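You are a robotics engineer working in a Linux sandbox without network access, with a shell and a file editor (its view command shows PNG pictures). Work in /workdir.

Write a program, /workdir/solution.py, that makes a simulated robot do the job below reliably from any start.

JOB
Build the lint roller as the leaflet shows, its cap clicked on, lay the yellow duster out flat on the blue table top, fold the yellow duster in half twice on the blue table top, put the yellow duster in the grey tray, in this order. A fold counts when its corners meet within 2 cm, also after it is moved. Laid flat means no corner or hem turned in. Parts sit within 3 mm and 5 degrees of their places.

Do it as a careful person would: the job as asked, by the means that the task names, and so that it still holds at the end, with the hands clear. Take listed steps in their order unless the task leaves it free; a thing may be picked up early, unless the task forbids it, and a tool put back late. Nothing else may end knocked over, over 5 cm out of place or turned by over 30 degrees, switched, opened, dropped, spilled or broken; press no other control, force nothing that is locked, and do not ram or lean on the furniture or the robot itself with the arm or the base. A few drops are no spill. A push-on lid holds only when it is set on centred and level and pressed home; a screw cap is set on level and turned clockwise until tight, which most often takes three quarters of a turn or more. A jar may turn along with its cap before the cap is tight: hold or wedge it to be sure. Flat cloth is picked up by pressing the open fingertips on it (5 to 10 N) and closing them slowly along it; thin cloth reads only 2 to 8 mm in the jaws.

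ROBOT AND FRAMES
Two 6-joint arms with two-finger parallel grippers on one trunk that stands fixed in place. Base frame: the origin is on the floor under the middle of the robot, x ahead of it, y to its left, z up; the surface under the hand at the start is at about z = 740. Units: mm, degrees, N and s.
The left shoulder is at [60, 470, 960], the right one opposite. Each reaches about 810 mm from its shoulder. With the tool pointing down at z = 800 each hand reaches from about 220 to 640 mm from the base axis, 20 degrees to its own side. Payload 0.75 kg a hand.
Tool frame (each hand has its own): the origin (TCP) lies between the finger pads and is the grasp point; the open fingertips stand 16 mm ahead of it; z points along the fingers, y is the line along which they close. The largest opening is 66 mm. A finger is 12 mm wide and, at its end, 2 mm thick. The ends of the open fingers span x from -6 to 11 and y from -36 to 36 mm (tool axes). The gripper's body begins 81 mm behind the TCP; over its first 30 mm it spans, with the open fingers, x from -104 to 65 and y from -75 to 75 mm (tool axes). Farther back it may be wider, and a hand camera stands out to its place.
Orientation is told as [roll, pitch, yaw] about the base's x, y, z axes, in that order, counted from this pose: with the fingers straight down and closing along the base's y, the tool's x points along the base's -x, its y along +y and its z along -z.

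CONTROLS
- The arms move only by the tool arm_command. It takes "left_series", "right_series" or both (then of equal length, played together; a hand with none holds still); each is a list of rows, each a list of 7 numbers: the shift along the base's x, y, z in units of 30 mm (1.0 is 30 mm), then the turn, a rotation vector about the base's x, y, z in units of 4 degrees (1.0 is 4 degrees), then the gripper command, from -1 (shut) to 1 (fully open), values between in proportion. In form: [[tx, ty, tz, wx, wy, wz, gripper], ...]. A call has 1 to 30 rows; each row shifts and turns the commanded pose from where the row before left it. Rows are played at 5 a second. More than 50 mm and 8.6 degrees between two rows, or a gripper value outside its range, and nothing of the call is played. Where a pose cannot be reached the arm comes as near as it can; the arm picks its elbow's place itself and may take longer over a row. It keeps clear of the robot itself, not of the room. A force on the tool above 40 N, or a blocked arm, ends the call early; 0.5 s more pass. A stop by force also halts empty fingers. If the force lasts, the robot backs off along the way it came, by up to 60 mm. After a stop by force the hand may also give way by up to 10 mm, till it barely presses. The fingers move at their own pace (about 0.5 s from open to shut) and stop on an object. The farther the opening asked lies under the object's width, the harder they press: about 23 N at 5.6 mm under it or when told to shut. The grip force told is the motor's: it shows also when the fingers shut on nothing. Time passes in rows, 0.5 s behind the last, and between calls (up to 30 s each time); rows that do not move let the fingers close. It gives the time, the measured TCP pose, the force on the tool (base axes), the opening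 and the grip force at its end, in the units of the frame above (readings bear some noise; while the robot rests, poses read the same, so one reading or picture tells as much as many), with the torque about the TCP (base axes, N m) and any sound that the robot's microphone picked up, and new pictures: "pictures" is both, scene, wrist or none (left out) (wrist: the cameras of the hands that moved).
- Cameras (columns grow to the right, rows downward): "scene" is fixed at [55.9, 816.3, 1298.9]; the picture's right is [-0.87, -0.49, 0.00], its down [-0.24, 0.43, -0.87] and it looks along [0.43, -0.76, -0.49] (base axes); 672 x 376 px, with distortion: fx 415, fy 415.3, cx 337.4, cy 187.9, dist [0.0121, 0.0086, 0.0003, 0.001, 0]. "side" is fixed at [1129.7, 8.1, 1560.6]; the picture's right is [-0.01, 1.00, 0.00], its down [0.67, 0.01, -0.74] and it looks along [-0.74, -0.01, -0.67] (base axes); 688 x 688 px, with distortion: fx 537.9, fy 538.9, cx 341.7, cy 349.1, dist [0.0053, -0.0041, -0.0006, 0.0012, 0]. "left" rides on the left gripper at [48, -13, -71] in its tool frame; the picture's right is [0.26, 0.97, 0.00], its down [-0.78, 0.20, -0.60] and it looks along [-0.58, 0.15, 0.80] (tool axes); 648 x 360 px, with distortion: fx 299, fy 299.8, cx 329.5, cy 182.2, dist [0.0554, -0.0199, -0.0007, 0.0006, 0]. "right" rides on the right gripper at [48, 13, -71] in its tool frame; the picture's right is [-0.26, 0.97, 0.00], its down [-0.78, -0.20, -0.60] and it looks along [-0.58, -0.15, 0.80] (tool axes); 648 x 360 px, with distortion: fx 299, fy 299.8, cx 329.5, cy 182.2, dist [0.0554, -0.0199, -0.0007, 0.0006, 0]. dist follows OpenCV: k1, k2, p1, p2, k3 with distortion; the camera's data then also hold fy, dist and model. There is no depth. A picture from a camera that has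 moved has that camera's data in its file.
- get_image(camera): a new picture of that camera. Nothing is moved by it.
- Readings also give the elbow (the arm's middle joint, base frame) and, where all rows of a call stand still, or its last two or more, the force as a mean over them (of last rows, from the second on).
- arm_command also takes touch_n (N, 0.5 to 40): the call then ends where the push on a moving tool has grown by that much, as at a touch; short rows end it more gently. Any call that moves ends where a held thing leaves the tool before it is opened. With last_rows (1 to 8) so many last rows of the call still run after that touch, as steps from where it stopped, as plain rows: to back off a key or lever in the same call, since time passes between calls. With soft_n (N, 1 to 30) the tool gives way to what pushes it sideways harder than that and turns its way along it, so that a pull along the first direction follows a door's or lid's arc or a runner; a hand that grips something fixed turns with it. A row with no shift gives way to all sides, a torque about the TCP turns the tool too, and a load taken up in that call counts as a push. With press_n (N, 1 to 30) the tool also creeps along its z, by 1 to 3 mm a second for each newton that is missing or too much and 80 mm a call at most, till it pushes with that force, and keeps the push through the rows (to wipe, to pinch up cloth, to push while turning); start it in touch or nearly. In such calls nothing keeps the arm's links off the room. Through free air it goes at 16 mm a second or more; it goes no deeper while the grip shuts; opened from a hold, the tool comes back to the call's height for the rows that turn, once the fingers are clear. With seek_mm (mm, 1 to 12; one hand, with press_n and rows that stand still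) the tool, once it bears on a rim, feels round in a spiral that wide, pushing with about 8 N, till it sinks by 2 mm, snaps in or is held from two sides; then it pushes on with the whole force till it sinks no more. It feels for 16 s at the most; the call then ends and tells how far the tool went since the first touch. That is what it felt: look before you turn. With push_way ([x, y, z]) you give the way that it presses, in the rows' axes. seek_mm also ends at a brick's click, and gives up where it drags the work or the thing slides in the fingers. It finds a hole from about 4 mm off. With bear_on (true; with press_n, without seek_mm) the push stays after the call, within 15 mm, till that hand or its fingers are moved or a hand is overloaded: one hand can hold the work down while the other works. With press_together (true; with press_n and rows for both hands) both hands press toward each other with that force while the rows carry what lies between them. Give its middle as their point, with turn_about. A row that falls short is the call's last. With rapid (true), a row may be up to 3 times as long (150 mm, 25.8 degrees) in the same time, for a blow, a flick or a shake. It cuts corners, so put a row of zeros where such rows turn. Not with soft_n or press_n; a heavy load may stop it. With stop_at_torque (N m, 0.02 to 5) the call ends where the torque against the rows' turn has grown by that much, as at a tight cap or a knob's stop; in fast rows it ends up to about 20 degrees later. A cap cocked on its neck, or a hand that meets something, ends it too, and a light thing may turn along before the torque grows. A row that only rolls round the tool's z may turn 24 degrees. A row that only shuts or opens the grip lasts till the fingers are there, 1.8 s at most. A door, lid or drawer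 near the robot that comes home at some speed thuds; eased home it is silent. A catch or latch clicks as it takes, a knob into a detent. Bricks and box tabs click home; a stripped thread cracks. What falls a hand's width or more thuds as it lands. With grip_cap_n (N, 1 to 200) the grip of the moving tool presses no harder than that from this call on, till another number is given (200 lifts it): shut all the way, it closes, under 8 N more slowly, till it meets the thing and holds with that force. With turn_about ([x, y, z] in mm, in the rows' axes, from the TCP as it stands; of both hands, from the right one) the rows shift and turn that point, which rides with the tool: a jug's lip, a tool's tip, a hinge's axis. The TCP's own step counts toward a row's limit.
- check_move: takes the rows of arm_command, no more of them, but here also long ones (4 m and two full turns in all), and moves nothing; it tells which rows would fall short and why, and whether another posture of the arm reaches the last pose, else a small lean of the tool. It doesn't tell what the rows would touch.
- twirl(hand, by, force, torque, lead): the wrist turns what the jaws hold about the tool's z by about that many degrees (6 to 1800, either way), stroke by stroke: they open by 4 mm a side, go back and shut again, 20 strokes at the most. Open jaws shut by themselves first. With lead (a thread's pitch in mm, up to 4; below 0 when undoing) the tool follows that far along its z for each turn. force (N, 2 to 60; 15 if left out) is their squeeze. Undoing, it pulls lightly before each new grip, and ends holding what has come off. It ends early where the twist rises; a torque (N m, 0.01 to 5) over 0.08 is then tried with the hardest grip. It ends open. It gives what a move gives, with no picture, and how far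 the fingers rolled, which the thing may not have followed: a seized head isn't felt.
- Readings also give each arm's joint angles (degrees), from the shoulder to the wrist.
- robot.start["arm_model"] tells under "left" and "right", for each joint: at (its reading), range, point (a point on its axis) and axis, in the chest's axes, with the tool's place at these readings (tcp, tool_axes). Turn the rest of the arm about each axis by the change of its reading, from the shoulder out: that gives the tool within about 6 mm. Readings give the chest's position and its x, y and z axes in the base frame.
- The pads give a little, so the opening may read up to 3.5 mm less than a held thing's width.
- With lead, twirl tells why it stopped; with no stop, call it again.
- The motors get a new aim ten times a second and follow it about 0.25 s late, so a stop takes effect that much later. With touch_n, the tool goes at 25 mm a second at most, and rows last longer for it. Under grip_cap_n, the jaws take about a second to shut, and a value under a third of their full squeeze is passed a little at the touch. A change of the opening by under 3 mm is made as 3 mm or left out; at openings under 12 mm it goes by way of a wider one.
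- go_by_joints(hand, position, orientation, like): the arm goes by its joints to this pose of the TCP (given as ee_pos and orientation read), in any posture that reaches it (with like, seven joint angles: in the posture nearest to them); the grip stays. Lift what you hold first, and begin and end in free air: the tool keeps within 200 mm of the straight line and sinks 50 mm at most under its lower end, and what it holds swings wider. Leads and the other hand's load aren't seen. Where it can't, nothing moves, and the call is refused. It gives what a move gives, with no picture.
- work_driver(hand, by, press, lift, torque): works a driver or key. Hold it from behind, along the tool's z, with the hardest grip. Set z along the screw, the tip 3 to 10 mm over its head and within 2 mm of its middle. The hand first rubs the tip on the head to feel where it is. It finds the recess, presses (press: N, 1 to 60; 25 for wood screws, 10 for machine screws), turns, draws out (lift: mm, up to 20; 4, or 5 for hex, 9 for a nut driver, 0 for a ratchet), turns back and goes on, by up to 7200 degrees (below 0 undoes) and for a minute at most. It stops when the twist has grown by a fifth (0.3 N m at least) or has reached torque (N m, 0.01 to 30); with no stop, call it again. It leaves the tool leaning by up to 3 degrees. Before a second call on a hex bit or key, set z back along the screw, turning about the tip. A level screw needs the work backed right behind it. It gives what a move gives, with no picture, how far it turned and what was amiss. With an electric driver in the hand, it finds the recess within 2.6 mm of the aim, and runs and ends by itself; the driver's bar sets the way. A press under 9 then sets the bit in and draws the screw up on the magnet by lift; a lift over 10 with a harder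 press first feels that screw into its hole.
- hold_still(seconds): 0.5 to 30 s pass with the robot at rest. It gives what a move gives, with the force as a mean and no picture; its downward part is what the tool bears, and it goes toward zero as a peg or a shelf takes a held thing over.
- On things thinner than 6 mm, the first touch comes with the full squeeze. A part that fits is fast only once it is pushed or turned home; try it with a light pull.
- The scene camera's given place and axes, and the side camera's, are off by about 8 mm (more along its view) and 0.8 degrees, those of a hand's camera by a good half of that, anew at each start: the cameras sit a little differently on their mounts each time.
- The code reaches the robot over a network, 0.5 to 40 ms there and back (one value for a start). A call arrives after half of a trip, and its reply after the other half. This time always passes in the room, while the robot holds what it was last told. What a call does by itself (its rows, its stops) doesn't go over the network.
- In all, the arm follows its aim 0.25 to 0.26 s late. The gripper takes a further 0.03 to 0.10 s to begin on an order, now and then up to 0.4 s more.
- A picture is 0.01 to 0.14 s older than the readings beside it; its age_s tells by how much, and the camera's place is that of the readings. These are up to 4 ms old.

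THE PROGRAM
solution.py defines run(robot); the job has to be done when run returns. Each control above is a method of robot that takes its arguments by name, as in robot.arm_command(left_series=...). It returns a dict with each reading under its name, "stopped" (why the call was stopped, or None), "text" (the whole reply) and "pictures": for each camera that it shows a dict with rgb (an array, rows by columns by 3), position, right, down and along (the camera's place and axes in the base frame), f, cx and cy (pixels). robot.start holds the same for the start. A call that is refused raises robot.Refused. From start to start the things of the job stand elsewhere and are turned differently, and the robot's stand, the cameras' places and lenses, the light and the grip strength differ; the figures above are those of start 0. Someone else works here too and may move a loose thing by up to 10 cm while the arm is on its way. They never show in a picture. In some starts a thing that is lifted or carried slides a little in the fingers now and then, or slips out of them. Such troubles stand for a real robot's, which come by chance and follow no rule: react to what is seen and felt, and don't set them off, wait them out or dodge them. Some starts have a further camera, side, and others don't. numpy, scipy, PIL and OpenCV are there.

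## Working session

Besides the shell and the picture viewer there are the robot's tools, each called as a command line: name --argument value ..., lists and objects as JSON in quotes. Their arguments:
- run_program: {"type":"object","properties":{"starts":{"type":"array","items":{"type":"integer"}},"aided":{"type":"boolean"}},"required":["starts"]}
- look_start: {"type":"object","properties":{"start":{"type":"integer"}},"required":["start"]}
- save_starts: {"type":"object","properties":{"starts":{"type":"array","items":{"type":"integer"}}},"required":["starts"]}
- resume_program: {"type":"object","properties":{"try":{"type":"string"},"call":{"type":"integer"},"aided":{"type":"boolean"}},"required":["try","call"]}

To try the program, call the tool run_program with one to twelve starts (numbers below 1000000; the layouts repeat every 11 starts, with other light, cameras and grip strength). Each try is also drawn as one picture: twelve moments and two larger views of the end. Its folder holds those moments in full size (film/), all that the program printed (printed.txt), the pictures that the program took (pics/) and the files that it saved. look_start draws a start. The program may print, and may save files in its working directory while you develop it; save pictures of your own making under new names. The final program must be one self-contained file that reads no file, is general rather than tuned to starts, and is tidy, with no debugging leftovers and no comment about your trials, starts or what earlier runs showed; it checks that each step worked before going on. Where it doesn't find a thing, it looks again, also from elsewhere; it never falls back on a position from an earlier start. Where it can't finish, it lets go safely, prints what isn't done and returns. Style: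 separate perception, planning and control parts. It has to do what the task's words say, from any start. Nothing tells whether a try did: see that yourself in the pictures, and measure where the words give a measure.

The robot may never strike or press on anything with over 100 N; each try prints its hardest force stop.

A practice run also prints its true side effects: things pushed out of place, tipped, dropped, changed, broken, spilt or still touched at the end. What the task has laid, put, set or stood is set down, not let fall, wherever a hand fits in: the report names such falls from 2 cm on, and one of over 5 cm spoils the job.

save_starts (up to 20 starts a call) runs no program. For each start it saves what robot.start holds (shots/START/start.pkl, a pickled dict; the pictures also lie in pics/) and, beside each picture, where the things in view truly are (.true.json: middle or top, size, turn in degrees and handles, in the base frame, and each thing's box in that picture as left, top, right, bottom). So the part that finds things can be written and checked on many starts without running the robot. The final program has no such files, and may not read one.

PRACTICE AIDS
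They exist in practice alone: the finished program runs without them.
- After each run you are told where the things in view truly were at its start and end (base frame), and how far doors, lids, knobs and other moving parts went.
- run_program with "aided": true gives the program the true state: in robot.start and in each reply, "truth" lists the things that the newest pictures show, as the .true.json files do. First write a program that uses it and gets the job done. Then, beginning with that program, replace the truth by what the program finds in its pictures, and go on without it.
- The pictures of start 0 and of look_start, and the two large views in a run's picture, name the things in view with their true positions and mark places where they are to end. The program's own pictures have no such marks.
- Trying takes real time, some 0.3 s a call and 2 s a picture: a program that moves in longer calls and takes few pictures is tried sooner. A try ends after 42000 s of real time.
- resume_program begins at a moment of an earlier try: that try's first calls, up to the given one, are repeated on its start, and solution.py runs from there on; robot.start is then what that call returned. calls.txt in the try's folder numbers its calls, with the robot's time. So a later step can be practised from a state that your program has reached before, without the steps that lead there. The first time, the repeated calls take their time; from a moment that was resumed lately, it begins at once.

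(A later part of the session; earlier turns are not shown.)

```bash
cd /workdir && wc -l src/*.py && cat src/i_duster.py
```

```text
   242 src/a_geometry.py
   389 src/b_vision.py
   110 src/c_scene.py
   127 src/d_cloth.py
   480 src/e_planning.py
   110 src/f_control.py
    74 src/g_survey.py
   323 src/h_roller.py
   280 src/i_duster.py
   215 src/j_folding.py
  2350 total


# ======================================================================================
# The job: handling the duster
# ======================================================================================

PRESS = {"press_n": 8, "push_way": [0.0, 0.0, -1.0]}
# While they press, the fingertips creep away from the shoulder by about this much.
CREEP = 3.5
# What the jaws read on a pleat lies below this for one layer of cloth, and above it for two.
ONE_LAYER = 3.1


def stop(x, y, z, azimuth=0.0, lean=0.0):
    return Pose(np.array([x, y, z], float), tool_axes(azimuth, lean))


def gaze(rig, hand, targets, distance, azimuth):
    """Views of those points of the table that the hand can look at."""
    views = []
    for target in targets:
        pose = plan_gaze(rig.scene, rig.arms[hand], target, distance, azimuth)
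        if pose is None: note('no gaze',hand,target) #D
        if pose is not None:
            rig.travel(hand, pose, opening=OPEN)
            views.append(rig.look(hand))
            views[-1].mask(rig.scene.blocks())
    return views


def look_over(rig, hand, targets, azimuth, z=CLOTH_Z):
    """The duster's silhouette, from views of the targets or else of the whole table."""
    views = gaze(rig, hand, targets, 400, azimuth)
    cloth = Silhouette(views, *CLOTH_AREA, 2.0, z)
    if cloth.area < 3000:
        views += gaze(rig, hand, [(x, -SIDES[hand] * y) for y in (0, 350) for x in (260, 400, 540)], 400, azimuth)
        cloth = Silhouette(views, *CLOTH_AREA, 2.0, z)
    show(cloth,'over') #D
    if cloth.area < 3000:
        raise Setback("the duster isn't in sight")
    return cloth


def holds_cloth(rig, hand):
    return rig.openings[hand] == SHUT and rig.width(hand) > 0.8


def check_hold(rig, hands=HANDS):
    if not all(holds_cloth(rig, hand) for hand in hands):
        note('LOST',[rig.width(h) for h in hands]) #D
        raise Setback("the duster has slipped out of the fingers")


def line_between(rig):
    return line_through({hand: rig.tips(hand) for hand in HANDS})


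def touch_down(rig, poses, rise=8):
    """Bring the open fingertips from just above down on the cloth; from the given rise on, they feel their way."""
    poses = {hand: pose.shifted(at_height(-CREEP * toward(rig.arms[hand].outward(pose.p)), rise))
             for hand, pose in poses.items()}
    for more in (16, 4):
        rig.move_all({hand: pose.shifted(more * UP) for hand, pose in poses.items()}, 8, rest=0)
    for hand, pose in poses.items():
        rig.settle(hand, pose, 1.5, 3)
    rig.grip(poses, PINCH_OPENING, 8 + rise // 4, grip_cap_n=200, **PRESS)


def gather(rig, hands, shift=(0, 0)):
    """Close the pressing fingertips along the cloth, while the hands shift."""
    shares = np.linspace(0.1, 1, 10)
    paths = {hand: [rig.pose(hand).shifted(share * at_height(shift, 0)) for share in shares] for hand in hands}
    if rig.play(paths, 0, (PINCH_OPENING, SHUT), **PRESS):
        rig.grip(hands, (min(map(rig.width, hands)), SHUT), 4, **PRESS)
    rig.grip(hands, SHUT)


def pinch(rig, hand, pose):
    """Pinch up a pleat of cloth. Returns whether the fingers hold it."""
    rig.travel(hand, pose.shifted(45 * UP), opening=PINCH_OPENING)
    touch_down(rig, {hand: pose})
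    a=rig.pose(hand); f=rig.force(hand)[2] #D
    gather(rig, [hand])
    rig.shift(hand, 28 * UP, pace=8)
    note('pinch',hand,pose.to_world(TIPS)[:2],'az',round(wrap(heading(pose.R[:,1])-90)),'lean',round(lean_of(pose)),a.p-pose.p,'F',f,'w',rig.width(hand)) #D
    return holds_cloth(rig, hand)


def take_tip(rig, hand, tip, way, azimuths=None):
    """Look closely at a tip of the duster that points a given way, and pinch it."""
    arm = rig.arms[hand]
    outward = arm.outward(tip)
    for attempt in range(3):
        targets = [tip - 20 * way + ahead * toward(outward) for ahead in (-35, 35)]
        near = Silhouette(gaze(rig, hand, targets, 240, outward), tip - 120, tip + 120, 1.0)
        rim = near.rim[near.sure & (norm(near.rim - tip) < 60)]
        if not len(rim):
            show(near,'nothing') #D
            break
        tip = rim[(rim @ way).argmax()]
        pose = plan_pinch(rig.scene, arm, near, tip - 10 * attempt * way,
                          outward + np.arange(-110, 111, 10) if azimuths is None else azimuths)
        show(near,'near',[tip]+([] if pose is None else [pose.to_world(TIPS+[0,y,0])[:2] for y in (-23,23)])) #D
        if pose is None:
            break
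        if pinch(rig, hand, pose):
            return
    note('take_tip failed',hand) #D
    raise Setback("a tip of the duster can't be pinched")


def release(rig, hands, opening=PINCH_OPENING):
    """Open the fingers slowly and draw them off the cloth."""
    rig.grip(hands, (SHUT, opening), 1 + int(opening / 6.5))
    rig.move_all({hand: backed_off(rig.pose(hand), 80) for hand in hands}, 12)


def bring_to_height(rig, hands, height):
    rig.lead({hand: [Pose(at_height(rig.tips(hand), TABLE_Z + height), rig.pose(hand).R)] for hand in hands}, 15)


def clear_hands(rig):
    """Set down what the hands still hold of the duster, and take them out of the way."""
    holding_hands = [hand for hand in HANDS if holds_cloth(rig, hand)]
    if holding_hands:
        bring_to_height(rig, holding_hands, 45)
        release(rig, holding_hands)
    park(rig, sorted(HANDS, key=lambda hand: -rig.tips(hand)[2]))


def tauten(rig, most):
    """Move the hands apart until the cloth pulls at them. Returns the span at which it is just straight."""
    pulls = []
    while line_between(rig).span < most:
        along = at_height(toward(line_between(rig).angle), 0)
        rig.play({hand: [rig.pose(hand).shifted(4 * side * along)] for hand, side in SIDES.items()}, 0)
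        check_hold(rig)
        pulls.append((rig.force("right") - rig.force("left")) @ along / 2)
        if len(pulls) > 2 and pulls[-1] > min(pulls[1:]) + 3 or len(pulls) > 60:
            break
    note('  pulls',round(line_between(rig).span),np.array(pulls[-12:])) #D
    return line_between(rig).span - 6


# ======================================================================================
# The job: spreading the duster
# ======================================================================================

class Spreading:
    """Brings the duster from a heap to lie flat.

    The tail of a cloth that was hung up and then drawn out along the table is one of its corners,
    and the hem across from one that is held straight hangs free. So each grip leads to a better one.
    """

    def __init__(self, rig):
        self.rig = rig
        self.near, self.middle = plan_ground(rig.scene)
        self.by_hem = False

    def both(self, *places):
        """Lead both hands through places: how far from the near side, at which height, how far apart."""
        def stop_for(side, x, z, span):
            turn, lean = (90, leans_apart(span)[0]) if self.by_hem else (25, 0)
            return stop(self.near + x, self.middle + side * span / 2, TABLE_Z + z, -side * turn, lean)

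        places = np.vstack([places[:1]] + [np.linspace(a, b, 4)[1:] for a, b in zip(places, places[1:])])
        stops = {hand: [stop_for(side, *place) for place in places] for hand, side in SIDES.items()}
        stops["left"] = [given_room(self.rig.scene, self.rig.arms["left"], place, np.array([0, -1, 0]))
                         for place in stops["left"]]
        self.rig.lead(stops)
        check_hold(self.rig)

    def hang_up(self):
        """Lift the duster clear of the table and straighten it between the hands. Returns their span."""
        rig, span = self.rig, np.clip(line_between(self.rig).span - 15, 210, 290 if self.by_hem else 230)
        bring_to_height(rig, HANDS, 140)
        self.both((150, 280, span), (150, 390, span))
        span=tauten(rig, 375); duster(rig,tag=f'taut {span:.0f}'); return span #D
        return tauten(rig, 375)

    def look(self, *aheads):
        return look_over(self.rig, "right", [(self.near + ahead, self.middle - 20) for ahead in aheads], 15)

    def take_heap(self):
        """Take the duster by the right hand at the first of its tips that can be pinched."""
        for turn in (0, 60, -60, 130, -130):
            heap = self.look(70, 210, 350)
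            way = toward(self.rig.arms["right"].outward(heap.centre()) + 180 + turn)
            try:
                return take_tip(self.rig, "right", heap.tip(way), way)
            except Setback:
                continue
        raise Setback("the duster can't be picked up")

    def draw_out(self):
        """Draw the duster out to the right by the right hand, and give its tail to the left hand."""
        rig, x, y = self.rig, self.near + 110, max(self.middle, -90)
        bring_to_height(rig, ["right"], 210)
        rig.lead({"right": [stop(x, y, 1130, 50), stop(x, y + 90, 1240, 55)]}, 35, rest=4)
        duster(rig,tag='hang') #D
        rig.lead({"right": [stop(x, y + 150, 1205, 55), stop(x, y + 60, 1060, 50), stop(x, y - 100, 920, 45),
                            stop(x, y - 270, 830, 45)]})
        duster(rig,tag='drawn') #D
        check_hold(rig, ["right"])
        strip = look_over(rig, "left", [(x, y + 160), (x, y + 20)], -80)
        hold = rig.tips("right")[:2]
        tail = strip.rim[norm(strip.rim - hold).argmax()]
        take_tip(rig, "left", tail, unit(tail - hold))

    def take_tail(self, span):
        """Draw the duster out toward the robot and give its tail to the right hand."""
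        slack = np.clip(span - 60, 220, 280)
        self.both((350, 375, span), (320, 290, span), (195, 135, span), (90, 60, slack), (34, 18, slack))
        duster(self.rig,tag='toward') #D
        release(self.rig, ["right"])
        take_tip(self.rig, "right", self.look(170, 310).tip(toward(-10)), toward(-10))
        self.by_hem = False

    def lay_free_hem(self, span):
        """Lay the lower part of the duster out on the near side, and let go of it."""
        self.both((-5, 355, span), (10, 335, span), (110, 295, span), (190, 262, span), (290, 165, span),
                  (280, 100, 250), (260, 22, 250))
        duster(self.rig,tag='away') #D
        release(self.rig, HANDS)
        park(self.rig, ["left"])

    def take_hem(self, cloth):
        """Take the duster's two near corners."""
        tips = {hand: cloth.tip(toward(180 - 45 * side)) for hand, side in SIDES.items()}
        line = line_through(tips)
        note('hem',*tips.values(),round(line.span)) #D
        if line.span < 200:
            raise Setback("the duster's hem doesn't lie open")
        for hand in HANDS[::-1]:
            take_tip(self.rig, hand, tips[hand], toward(line.angle + 90 - 45 * SIDES[hand]),
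                     line.inward(hand) + (np.arange(-30, 31, 10) if line.span < 300 else np.zeros(1)))
        self.by_hem = True

    def lay_flat(self, span):
        """Lay the duster out toward the robot, and smooth the pleats out of the corners that were held."""
        rig = self.rig
        self.both((400, 345, span), (392, 322, span), (340, 285, span), (215, 140, span), (120, 58, span), (56, 14, span))
        duster(rig,tag='laid') #D
        rig.grip(HANDS, SHUT, 8, **PRESS)
        rig.move_all({hand: rig.pose(hand).shifted([-PINCH_OPENING / 2 - 2, 0, 0]) for hand in HANDS}, 2.5,
                     rest=0, opening=(SHUT, PINCH_OPENING + 4), **PRESS)
        rig.move_all({hand: rig.pose(hand).shifted(80 * UP) for hand in HANDS}, 10)
        park(rig, ["left"])

    def is_flat(self, cloth):
        corners = cloth.corners()
        cut, stray = rim_faults(cloth, corners)
        duster(self.rig,tag=f'FLAT? sides {sides_of(corners)} cut {cut:.1f} stray {stray:.1f} area {cloth.area/350**2:.3f}') #D
        return np.abs(sides_of(corners) - CLOTH_SIZE - 3).max() < 13 and cut < 12 and stray < 9

    def run(self):
        """Returns the middle of the flat duster."""
        self.take_heap()
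        self.draw_out()
        self.take_tail(self.hang_up())
        fresh = False
        for _ in range(9):
            span = self.hang_up()
            budget() #D
            if span > 355:
                self.take_tail(span)
                fresh = False
            elif fresh and span > 312 and max(map(self.rig.width, HANDS)) < ONE_LAYER + 0.6:
                self.lay_flat(span)
                cloth = self.look(40, 175, 310)
                if self.is_flat(cloth):
                    return cloth.centre()
                self.take_hem(cloth)
                fresh = False
            else:
                self.lay_free_hem(span)
                self.take_hem(self.look(80, 210))
                fresh = True
        raise Setback("the duster doesn't come to lie flat")
```

```bash
cd /workdir && cat src/j_folding.py && cat dev/x_f2.py
```

```text
# ======================================================================================
# The job: folding the duster and putting it away
# ======================================================================================

# A fold: the layers that it doubles, the duster's length along its crease, how far within the edges the
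# hands pinch, how much longer the leading half is taken, and the turns that the crease may be laid at.
Fold = namedtuple("Fold", "layers width margin lead turns")
FIRST_FOLD = Fold(1, CLOTH_SIZE, 12, 7, (90, 82, 75, 68, 98, 105))
SECOND_FOLD = Fold(2, CLOTH_SIZE / 2, 16, 0, (0, -20, 20))


def look_at_rectangle(rig, centre, size, z=CLOTH_Z):
    """The corners of the duster, which has to lie near a place as a rectangle of a given length and width."""
    aheads = (-130, 0, 130) if size[0] > 200 else (-70, 70)
    cloth = look_over(rig, "right", [centre + [ahead, 0] for ahead in aheads], 15, z)
    corners = cloth.corners()
    errors = np.sort(sides_of(corners))[::-1] - np.repeat(size, 2)
    c=duster(rig,tag=f'RECT {size} sides {sides_of(corners)} faults {np.array(rim_faults(cloth,corners))}'); note('GAPS',np.sort(norm(c[:,None]-c[None])[np.triu_indices(4,1)])) #D
    if errors.max() > 22 or errors.min() < -18:
        raise Setback("the duster doesn't lie as it should")
    return corners


def hover_over(rig, line, margin):
    """Look from just above at both ends of the duster's middle line. Returns the line as seen there, or None."""
    poses, ends = plan_crease(rig.scene, rig.arms, line), {}
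    if poses is None:
        raise Setback("there is no room to pinch the duster's middle")
    for hand in HANDS:
        rig.travel(hand, backed_off(poses[hand], 42), opening=PINCH_OPENING)
        view, azimuth = rig.look(hand), line.inward(hand)
        edge = find_edge(view, line.end(hand), azimuth)
        middle = find_middle(view, line.end(hand), azimuth)
        note('hover',hand,edge,middle,'%.3f'%LAST[0]) #D
        if edge is None:
            return None
        ends[hand] = line.end(hand) + (edge + margin) * toward(azimuth) + (middle or 0) * toward(azimuth + 90)
    return line_through(ends)


def pinch_middle(rig, line, fold):
    """Pinch both ends of the middle line, again and again until the halves on both sides are as long as wanted."""
    lead = toward(line.angle + 90)
    poses = plan_crease(rig.scene, rig.arms, line._replace(centre=line.centre - fold.lead / 2 * lead))
    if poses is None:
        raise Setback("there is no room to pinch the duster's middle")
    for attempt in range(4):
        touch_down(rig, poses)
        for h in poses: v=rig.look(h,**PRESS); note('  open',h,find_middle(v,rig.tips(h)[:2],line.inward(h)),'%.3f'%LAST[0],rig.pose(h).p-poses[h].p,rig.force(h)[2],'roll %.1f'%np.degrees(np.arcsin(rig.pose(h).R[2,1]))) #D
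        gather(rig, poses)
        again = {}
        for hand, pose in poses.items():
            inward, across = toward(line.inward(hand)), toward(line.inward(hand) + 90)
            middle = find_pinched_middle(rig.look(hand), rig.tips(hand)[:2], line.inward(hand))
            note('  shut',hand,middle,(LAST[:2]*1000).round(),LAST[2:4],'want %.1f'%(fold.lead/2*lead@across),'w',rig.width(hand)) #D
            error = 0.0 if middle is None else middle - fold.lead / 2 * lead @ across
            thin = rig.width(hand) < (0.8 if fold.layers == 1 else ONE_LAYER)
            if thin or abs(error) > 2 + fold.layers / 2 + attempt / 2:
                again[hand] = pose.shifted(at_height(0.8 * error * across + 3 * thin * inward, 0))
        if not again or attempt == 3:
            break
        rig.grip(again, SHUT, 4, **PRESS)
        rig.grip(again, (SHUT, PINCH_OPENING), 9, **PRESS)
        poses = again
    check_hold(rig)


def fold_once(rig, fold, centre, along, then):
    """Lift the duster by its middle line, so that its halves hang together, and lay it down folded.

    Returns the middle of the folded duster and the way in which its fold faces.
    """
    for _ in range(3):
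        corners = look_at_rectangle(rig, centre, (CLOTH_SIZE, fold.width))
        line = hover_over(rig, middle_line(corners.mean(0), side_along(corners, along), fold.margin), fold.margin)
        if line is not None:
            break
        park(rig)
    else:
        raise Setback("the duster's edges don't show")
    laying = plan_laying(rig.scene, rig.arms, line.span, fold.turns, then)
    note('crease',line.centre,round(line.angle),round(line.span),laying and (laying[0].centre,laying[0].angle,laying[2][1][0]),round(LAST[0])) #D
    if laying is None:
        raise Setback("there is no room to fold the duster")
    laid, way, steps = laying
    pinch_middle(rig, line, fold)
    line, (back, height) = line_between(rig)._replace(span=line.span - 3), steps[0]
    rig.lead(line.stops(way, [(0, 60), (0, height)]), 15)
    check_hold(rig)
    duster(rig,tag='lifted'); checkpoint(rig,f'lifted{fold.layers}') #D
    rig.lead(swing(line, laid._replace(centre=laid.centre + back * way), height), 20, rest=3)
    duster(rig,tag='turned') #D
    rig.lead(laid.stops(way, steps[1:]), 15)
    duster(rig,tag='folded') #D
    check_hold(rig)
    release(rig, HANDS, 20)
    park(rig)
    return laid.centre - FOLD_TRAIL * way, way


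def scoop(rig, centre, way):
    """Hang the folded duster from the right hand by its last fold, which faces a given way."""
    for _ in range(4):
        corners = look_at_rectangle(rig, centre, (CLOTH_SIZE / 2,) * 2, CLOTH_Z + 6)
        ends = corners[np.argsort(corners @ way)[2:]]
        inward = max((toward(heading(ends[1] - ends[0]) + turn) for turn in (90, -90)), key=lambda v: -v @ way)
        pose = plan_scoop(rig.scene, rig.arms["right"], ends.mean(0), inward)
        if pose is None:
            break
        rig.travel("right", pose.shifted(50 * UP), opening=PINCH_OPENING)
        rig.look('right') #D
        touch_down(rig, {"right": pose}, 16)
        rig.look('right',**PRESS); a=rig.tips('right') #D
        gather(rig, ["right"], PINCH_OPENING / 2 * inward)
        place = rig.tips("right")[:2]
        rig.look('right') #D
        rig.shift("right", 20 * UP, pace=8)
        rig.look('right'); note('scoop',ends.mean(0),a,place,'w',rig.width('right')) #D
        if 2.5 < rig.width("right") < 6.5:
            azimuth = heading(inward) - 90
            rig.lead({"right": [stop(*(place + by * inward), z, azimuth) for by, z in ((25, 830), (90, 945))]}, 20)
            check_hold(rig, ["right"])
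            return
        release(rig, ["right"], 20)
    raise Setback("the folded duster can't be picked up")


def lay_packet(rig, place, way, steps):
    """Lay the hanging, folded duster down along steps that end with the fingertips at a place."""
    stops = plan_trailing(rig.arms["right"], place, way, steps)
    rig.lead({"right": stops[:1]}, 20, rest=2)
    duster(rig,tag='hangs') #D
    rig.lead({"right": stops[1:]}, 15)
    check_hold(rig, ["right"])
    release(rig, ["right"], 20)
    return place - (CLOTH_SIZE / 4 - FLAP) * way


def fold_twice(rig, centre):
    """Returns the middle of the folded duster and the way in which its last fold faces."""
    def can_fold(scene, line, way):
        second = middle_line(line.centre - FOLD_TRAIL * way, SECOND_FOLD.width * way, SECOND_FOLD.margin)
        return all(plan_crease(scene, rig.arms, second._replace(centre=second.centre + by * way)) for by in (-8, 8))

    def can_scoop(scene, line, way):
        return all(plan_scoop(scene, rig.arms["right"], line.centre + by * way, -way) for by in (0, 35))

    centre, way = fold_once(rig, FIRST_FOLD, centre, toward(90), can_fold)
    checkpoint(rig,'fold1'); note(centre,way) #D
    centre, way = fold_once(rig, SECOND_FOLD, centre, way, can_scoop)
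    checkpoint(rig,'fold2'); note(centre,way) #D
    # Laying crimps the lowest layer; hung up by its fold once more, the duster falls even.
    scoop(rig, centre, way)
    place = np.array([plan_ground(rig.scene).near + 115, rig.scene.tray.p[1] + TRAY_SIZE / 2 + 85])
    return lay_packet(rig, place, toward(-90), ramp(260)), toward(-90)


def put_in_tray(rig, centre, way):
    """Draw the folded duster over the tray's wall, which holds its hems back until its fold is down."""
    locate_tray(rig)
    checkpoint(rig,'relaid'); note(centre,way) #D
    scoop(rig, centre, way)
    tray = rig.scene.tray
    way = -tray.R[:2, 1]
    place = tray.p[:2] + (CLOTH_SIZE / 4 - FLAP + 17) * way
    lay_packet(rig, place, way, [(-290, 205), (-265, 175), (-145, 120), (-25, 60), (0, 28)])
    corners = look_at_rectangle(rig, tray.p[:2], (CLOTH_SIZE / 2,) * 2, TRAY_FLOOR + 8)
    note('INTRAY',corners-tray.p[:2]) #D
    if not rig.scene.in_tray(corners, 0):
        raise Setback("the duster doesn't lie within the tray")


# ======================================================================================
# The job as a whole
# ======================================================================================

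STEPS = ("build the lint roller", "lay the duster out flat", "fold the duster twice", "put the duster in the tray")


def do_job(rig):
    """Does the job, and yields from time to time how many of its steps stand done."""
    survey(rig)
    checkpoint(rig,'survey') #D
    build_roller(rig)
    for _ in range(8):
        yield 1
        try:
            budget() #D
            locate_tray(rig)
            centre = Spreading(rig).run()
            checkpoint(rig,'flat'); note(centre) #D
            yield 2
            packet = fold_twice(rig, centre)
            yield 3
            put_in_tray(rig, *packet)
            yield 4
            return
        except Setback as setback:
            print(f"Spreading the duster anew: {setback}.")
            clear_hands(rig)
    raise Failure("the duster keeps going astray")


def run(robot):
    rig, done = Rig(robot), 0
    try:
        for done in do_job(rig):
            continue
    except (Failure, Setback, robot.Refused) as reason:
        print(f"Giving up: {reason}. Not done: {'; '.join(STEPS[done:])}.")
    if rig.held[BUILDER] is not None:
        let_go(rig)
    clear_hands(rig)
def find_corner(view, guess, ways):
    edges=[find_edge(view, guess+12*a+16*b, heading(a)) for a,b in (ways,ways[::-1])]
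    return None if None in edges else guess+sum((12+e)*a for e,a in zip(edges,ways))
def edge_axes(inward,layers,az,lean): return rot((1.7+1.3*layers)*at_height(toward(heading(inward)-90),0))@tool_axes(az,lean)
def first_fold(rig,V):
    centre=own(rig).mean(0); fold=FIRST_FOLD
    corners = look_at_rectangle(rig, centre, (CLOTH_SIZE, fold.width))
    line = hover_over(rig, middle_line(corners.mean(0), side_along(corners, toward(90)), fold.margin), fold.margin)
    poses = plan_crease(rig.scene, rig.arms, line._replace(centre=line.centre - fold.lead / 2 * toward(line.angle + 90)))
    touch_down(rig, poses); gather(rig, poses); check_hold(rig)
    way=toward(-90); laid=Line(np.array([V['xn']+175,V['yc']-FOLD_TRAIL]),180,line.span); steps=ramp(260)
    line, (back, height) = line_between(rig)._replace(span=line.span - 3), steps[0]
    rig.lead(line.stops(way, [(0, 60), (0, height)]), 15)
    skew=np.array([-V['skew']/265,0]); way=way-skew
    rig.lead(swing(line, laid._replace(centre=laid.centre + back * way), height), 20, rest=3)
    rig.lead(laid.stops(way, steps[1:]), 15)
    release(rig, HANDS, 20); park(rig)
    return np.array([V['xn']+175,V['yc']])
def second_fold(rig,V,centre):
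    corners=look_at_rectangle(rig,centre,(350,175))
    axis=side_along(corners,toward(0)); way=unit(axis); across=toward(heading(way)+90); M=V['margin']; leans=dict(zip(HANDS,V['leans']))
    near=corners[np.argsort(corners@way)[:2]]; near=dict(zip(HANDS,near[np.argsort(-near@across)]))
    def stance(h,c): return tips_at(at_height(c+(FLAP-22)*way-SIDES[h]*M*across,TABLE_Z),edge_axes(way,2,heading(way)-90*SIDES[h],leans[h]))
    for h in HANDS:
        note(h,suits(rig.scene,rig.arms[h],stance(h,near[h])))
        rig.travel(h,backed_off(stance(h,near[h]),42),opening=PINCH_OPENING)
        c=find_corner(rig.look(h),near[h],(way,-SIDES[h]*across)); note('corner',h,near[h],c)
        if c is not None: near[h]=c
    poses={h:stance(h,near[h]) for h in HANDS}
    touch_down(rig,poses,12)
    for h in HANDS: rig.look(h,**PRESS); note('down',h,rig.pose(h).p-poses[h].p)
    gather(rig,poses,22*way)
    for h in HANDS: rig.look(h); note('shut',h,rig.tips(h),rig.width(h))
    duster(rig,tag='gripped')
    def stops(line,steps,way): return {h:[Pose(at_height(line.end(h)+s*way,TABLE_Z+z),tool_axes(line.inward(h),leans[h])) for s,z in steps] for h in HANDS}
    line=line_between(rig)
    rig.lead(stops(line,[(0,40),(-25,V['H']*.6),(-25,V['H'])],way),12)
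    duster(rig,tag='drawn')
    rig.lead(stops(line,[(V['fwd'],145)],way),12)
    c=duster(rig,tag='upright'); note([rig.tips(h) for h in HANDS],[rig.width(h) for h in HANDS])
    views=[rig.look(h) for h in HANDS]
    sil=Silhouette(views,line.centre+[100,-160],line.centre+[400,160],1.0,CLOTH_Z+2); show(sil,'target')
    far=c[np.argsort(c[:,2])[:2],:2].mean(0); note('true far',far)
    ends={'left':far,'right':far-175*across}
    ends={h:sil.tip(unit(way+SIDES[h]*across)) for h in HANDS}; note('seen',ends)
    def goal(): 
        l=line_through(ends); w=toward(l.angle-90); return Line(l.centre-V['short']*w,l.angle,line.span),w
    g,w=goal()
    rig.lead(stops(g,[(-95,118),(-50,78),(-22,40)],w),12)
    duster(rig,tag='hover')
    for h in HANDS:
        c=find_corner(rig.look(h),ends[h],(-w,-SIDES[h]*across)); note('target',h,ends[h],c)
        if c is not None: ends[h]=c
    g,w=goal()
    rig.lead(stops(g,[(-8,22),(0,V['low'])],w),6)
    duster(rig,tag='landed')
    for h in HANDS: rig.look(h); note(h,rig.tips(h),g.end(h))
    rig.move_all({h:rig.pose(h).shifted(at_height(12*w,0)) for h in HANDS},2.5,rest=0,opening=(SHUT,24))
    duster(rig,tag='opened')
    rig.move_all({h:backed_off(rig.pose(h),80) for h in HANDS},10)
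    park(rig)
    return look_at_rectangle(rig,g.centre-60*w,(175,175),CLOTH_Z+6)
def transport(rig,V,corners):
    tray=rig.scene.tray; way=-tray.R[:2,1]
    ends=corners[np.argsort(corners@way)[2:]]; inward=unit(side_along(corners,-way)); az=heading(inward)-90
    pose=tips_at(at_height(ends.mean(0)+(V['flap3']-V['open3']/2)*inward,TABLE_Z),edge_axes(inward,4,az,0))
    note(suits(rig.scene,rig.arms['right'],pose))
    rig.travel('right',pose.shifted(50*UP),opening=PINCH_OPENING)
    touch_down(rig,{'right':pose},16); rig.look('right',**PRESS)
    gather(rig,['right'],22*inward); rig.look('right'); note('w',rig.width('right'))
    duster(rig,tag='scooped')
    a=rig.tips('right')[:2]; b=tray.p[:2]+(87.5-V['flap3']+10)*way; az=heading(way)+90
    rig.lead({'right':[stop(*(a+15*way),TABLE_Z+35,az),stop(*(a+45*way),TABLE_Z+58,az)]},8); rig.look('right'); duster(rig,tag='up')
    rig.lead({'right':[stop(*(b-110*way),TABLE_Z+58,az)]},12); duster(rig,tag='half')
    rig.lead({'right':[stop(*(b-60*way),TABLE_Z+45,az),stop(*b,TABLE_Z+22,az)]},12); duster(rig,tag='in'); rig.look('right')
    release(rig,['right'],30)
    look_at_rectangle(rig,tray.p[:2],(175,175),TRAY_FLOOR+8)
def main(rig,spy):
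    restore(rig,'/workdir/runs/036_start58/ck_flat.pkl')
    V=dict(xn=264,yc=-110,skew=45,margin=16,leans=(36,32),H=170,fwd=30,short=30,low=12,flap3=34,open3=44); V.update(VARIANT)
    transport(rig,V,second_fold(rig,V,first_fold(rig,V)))
```

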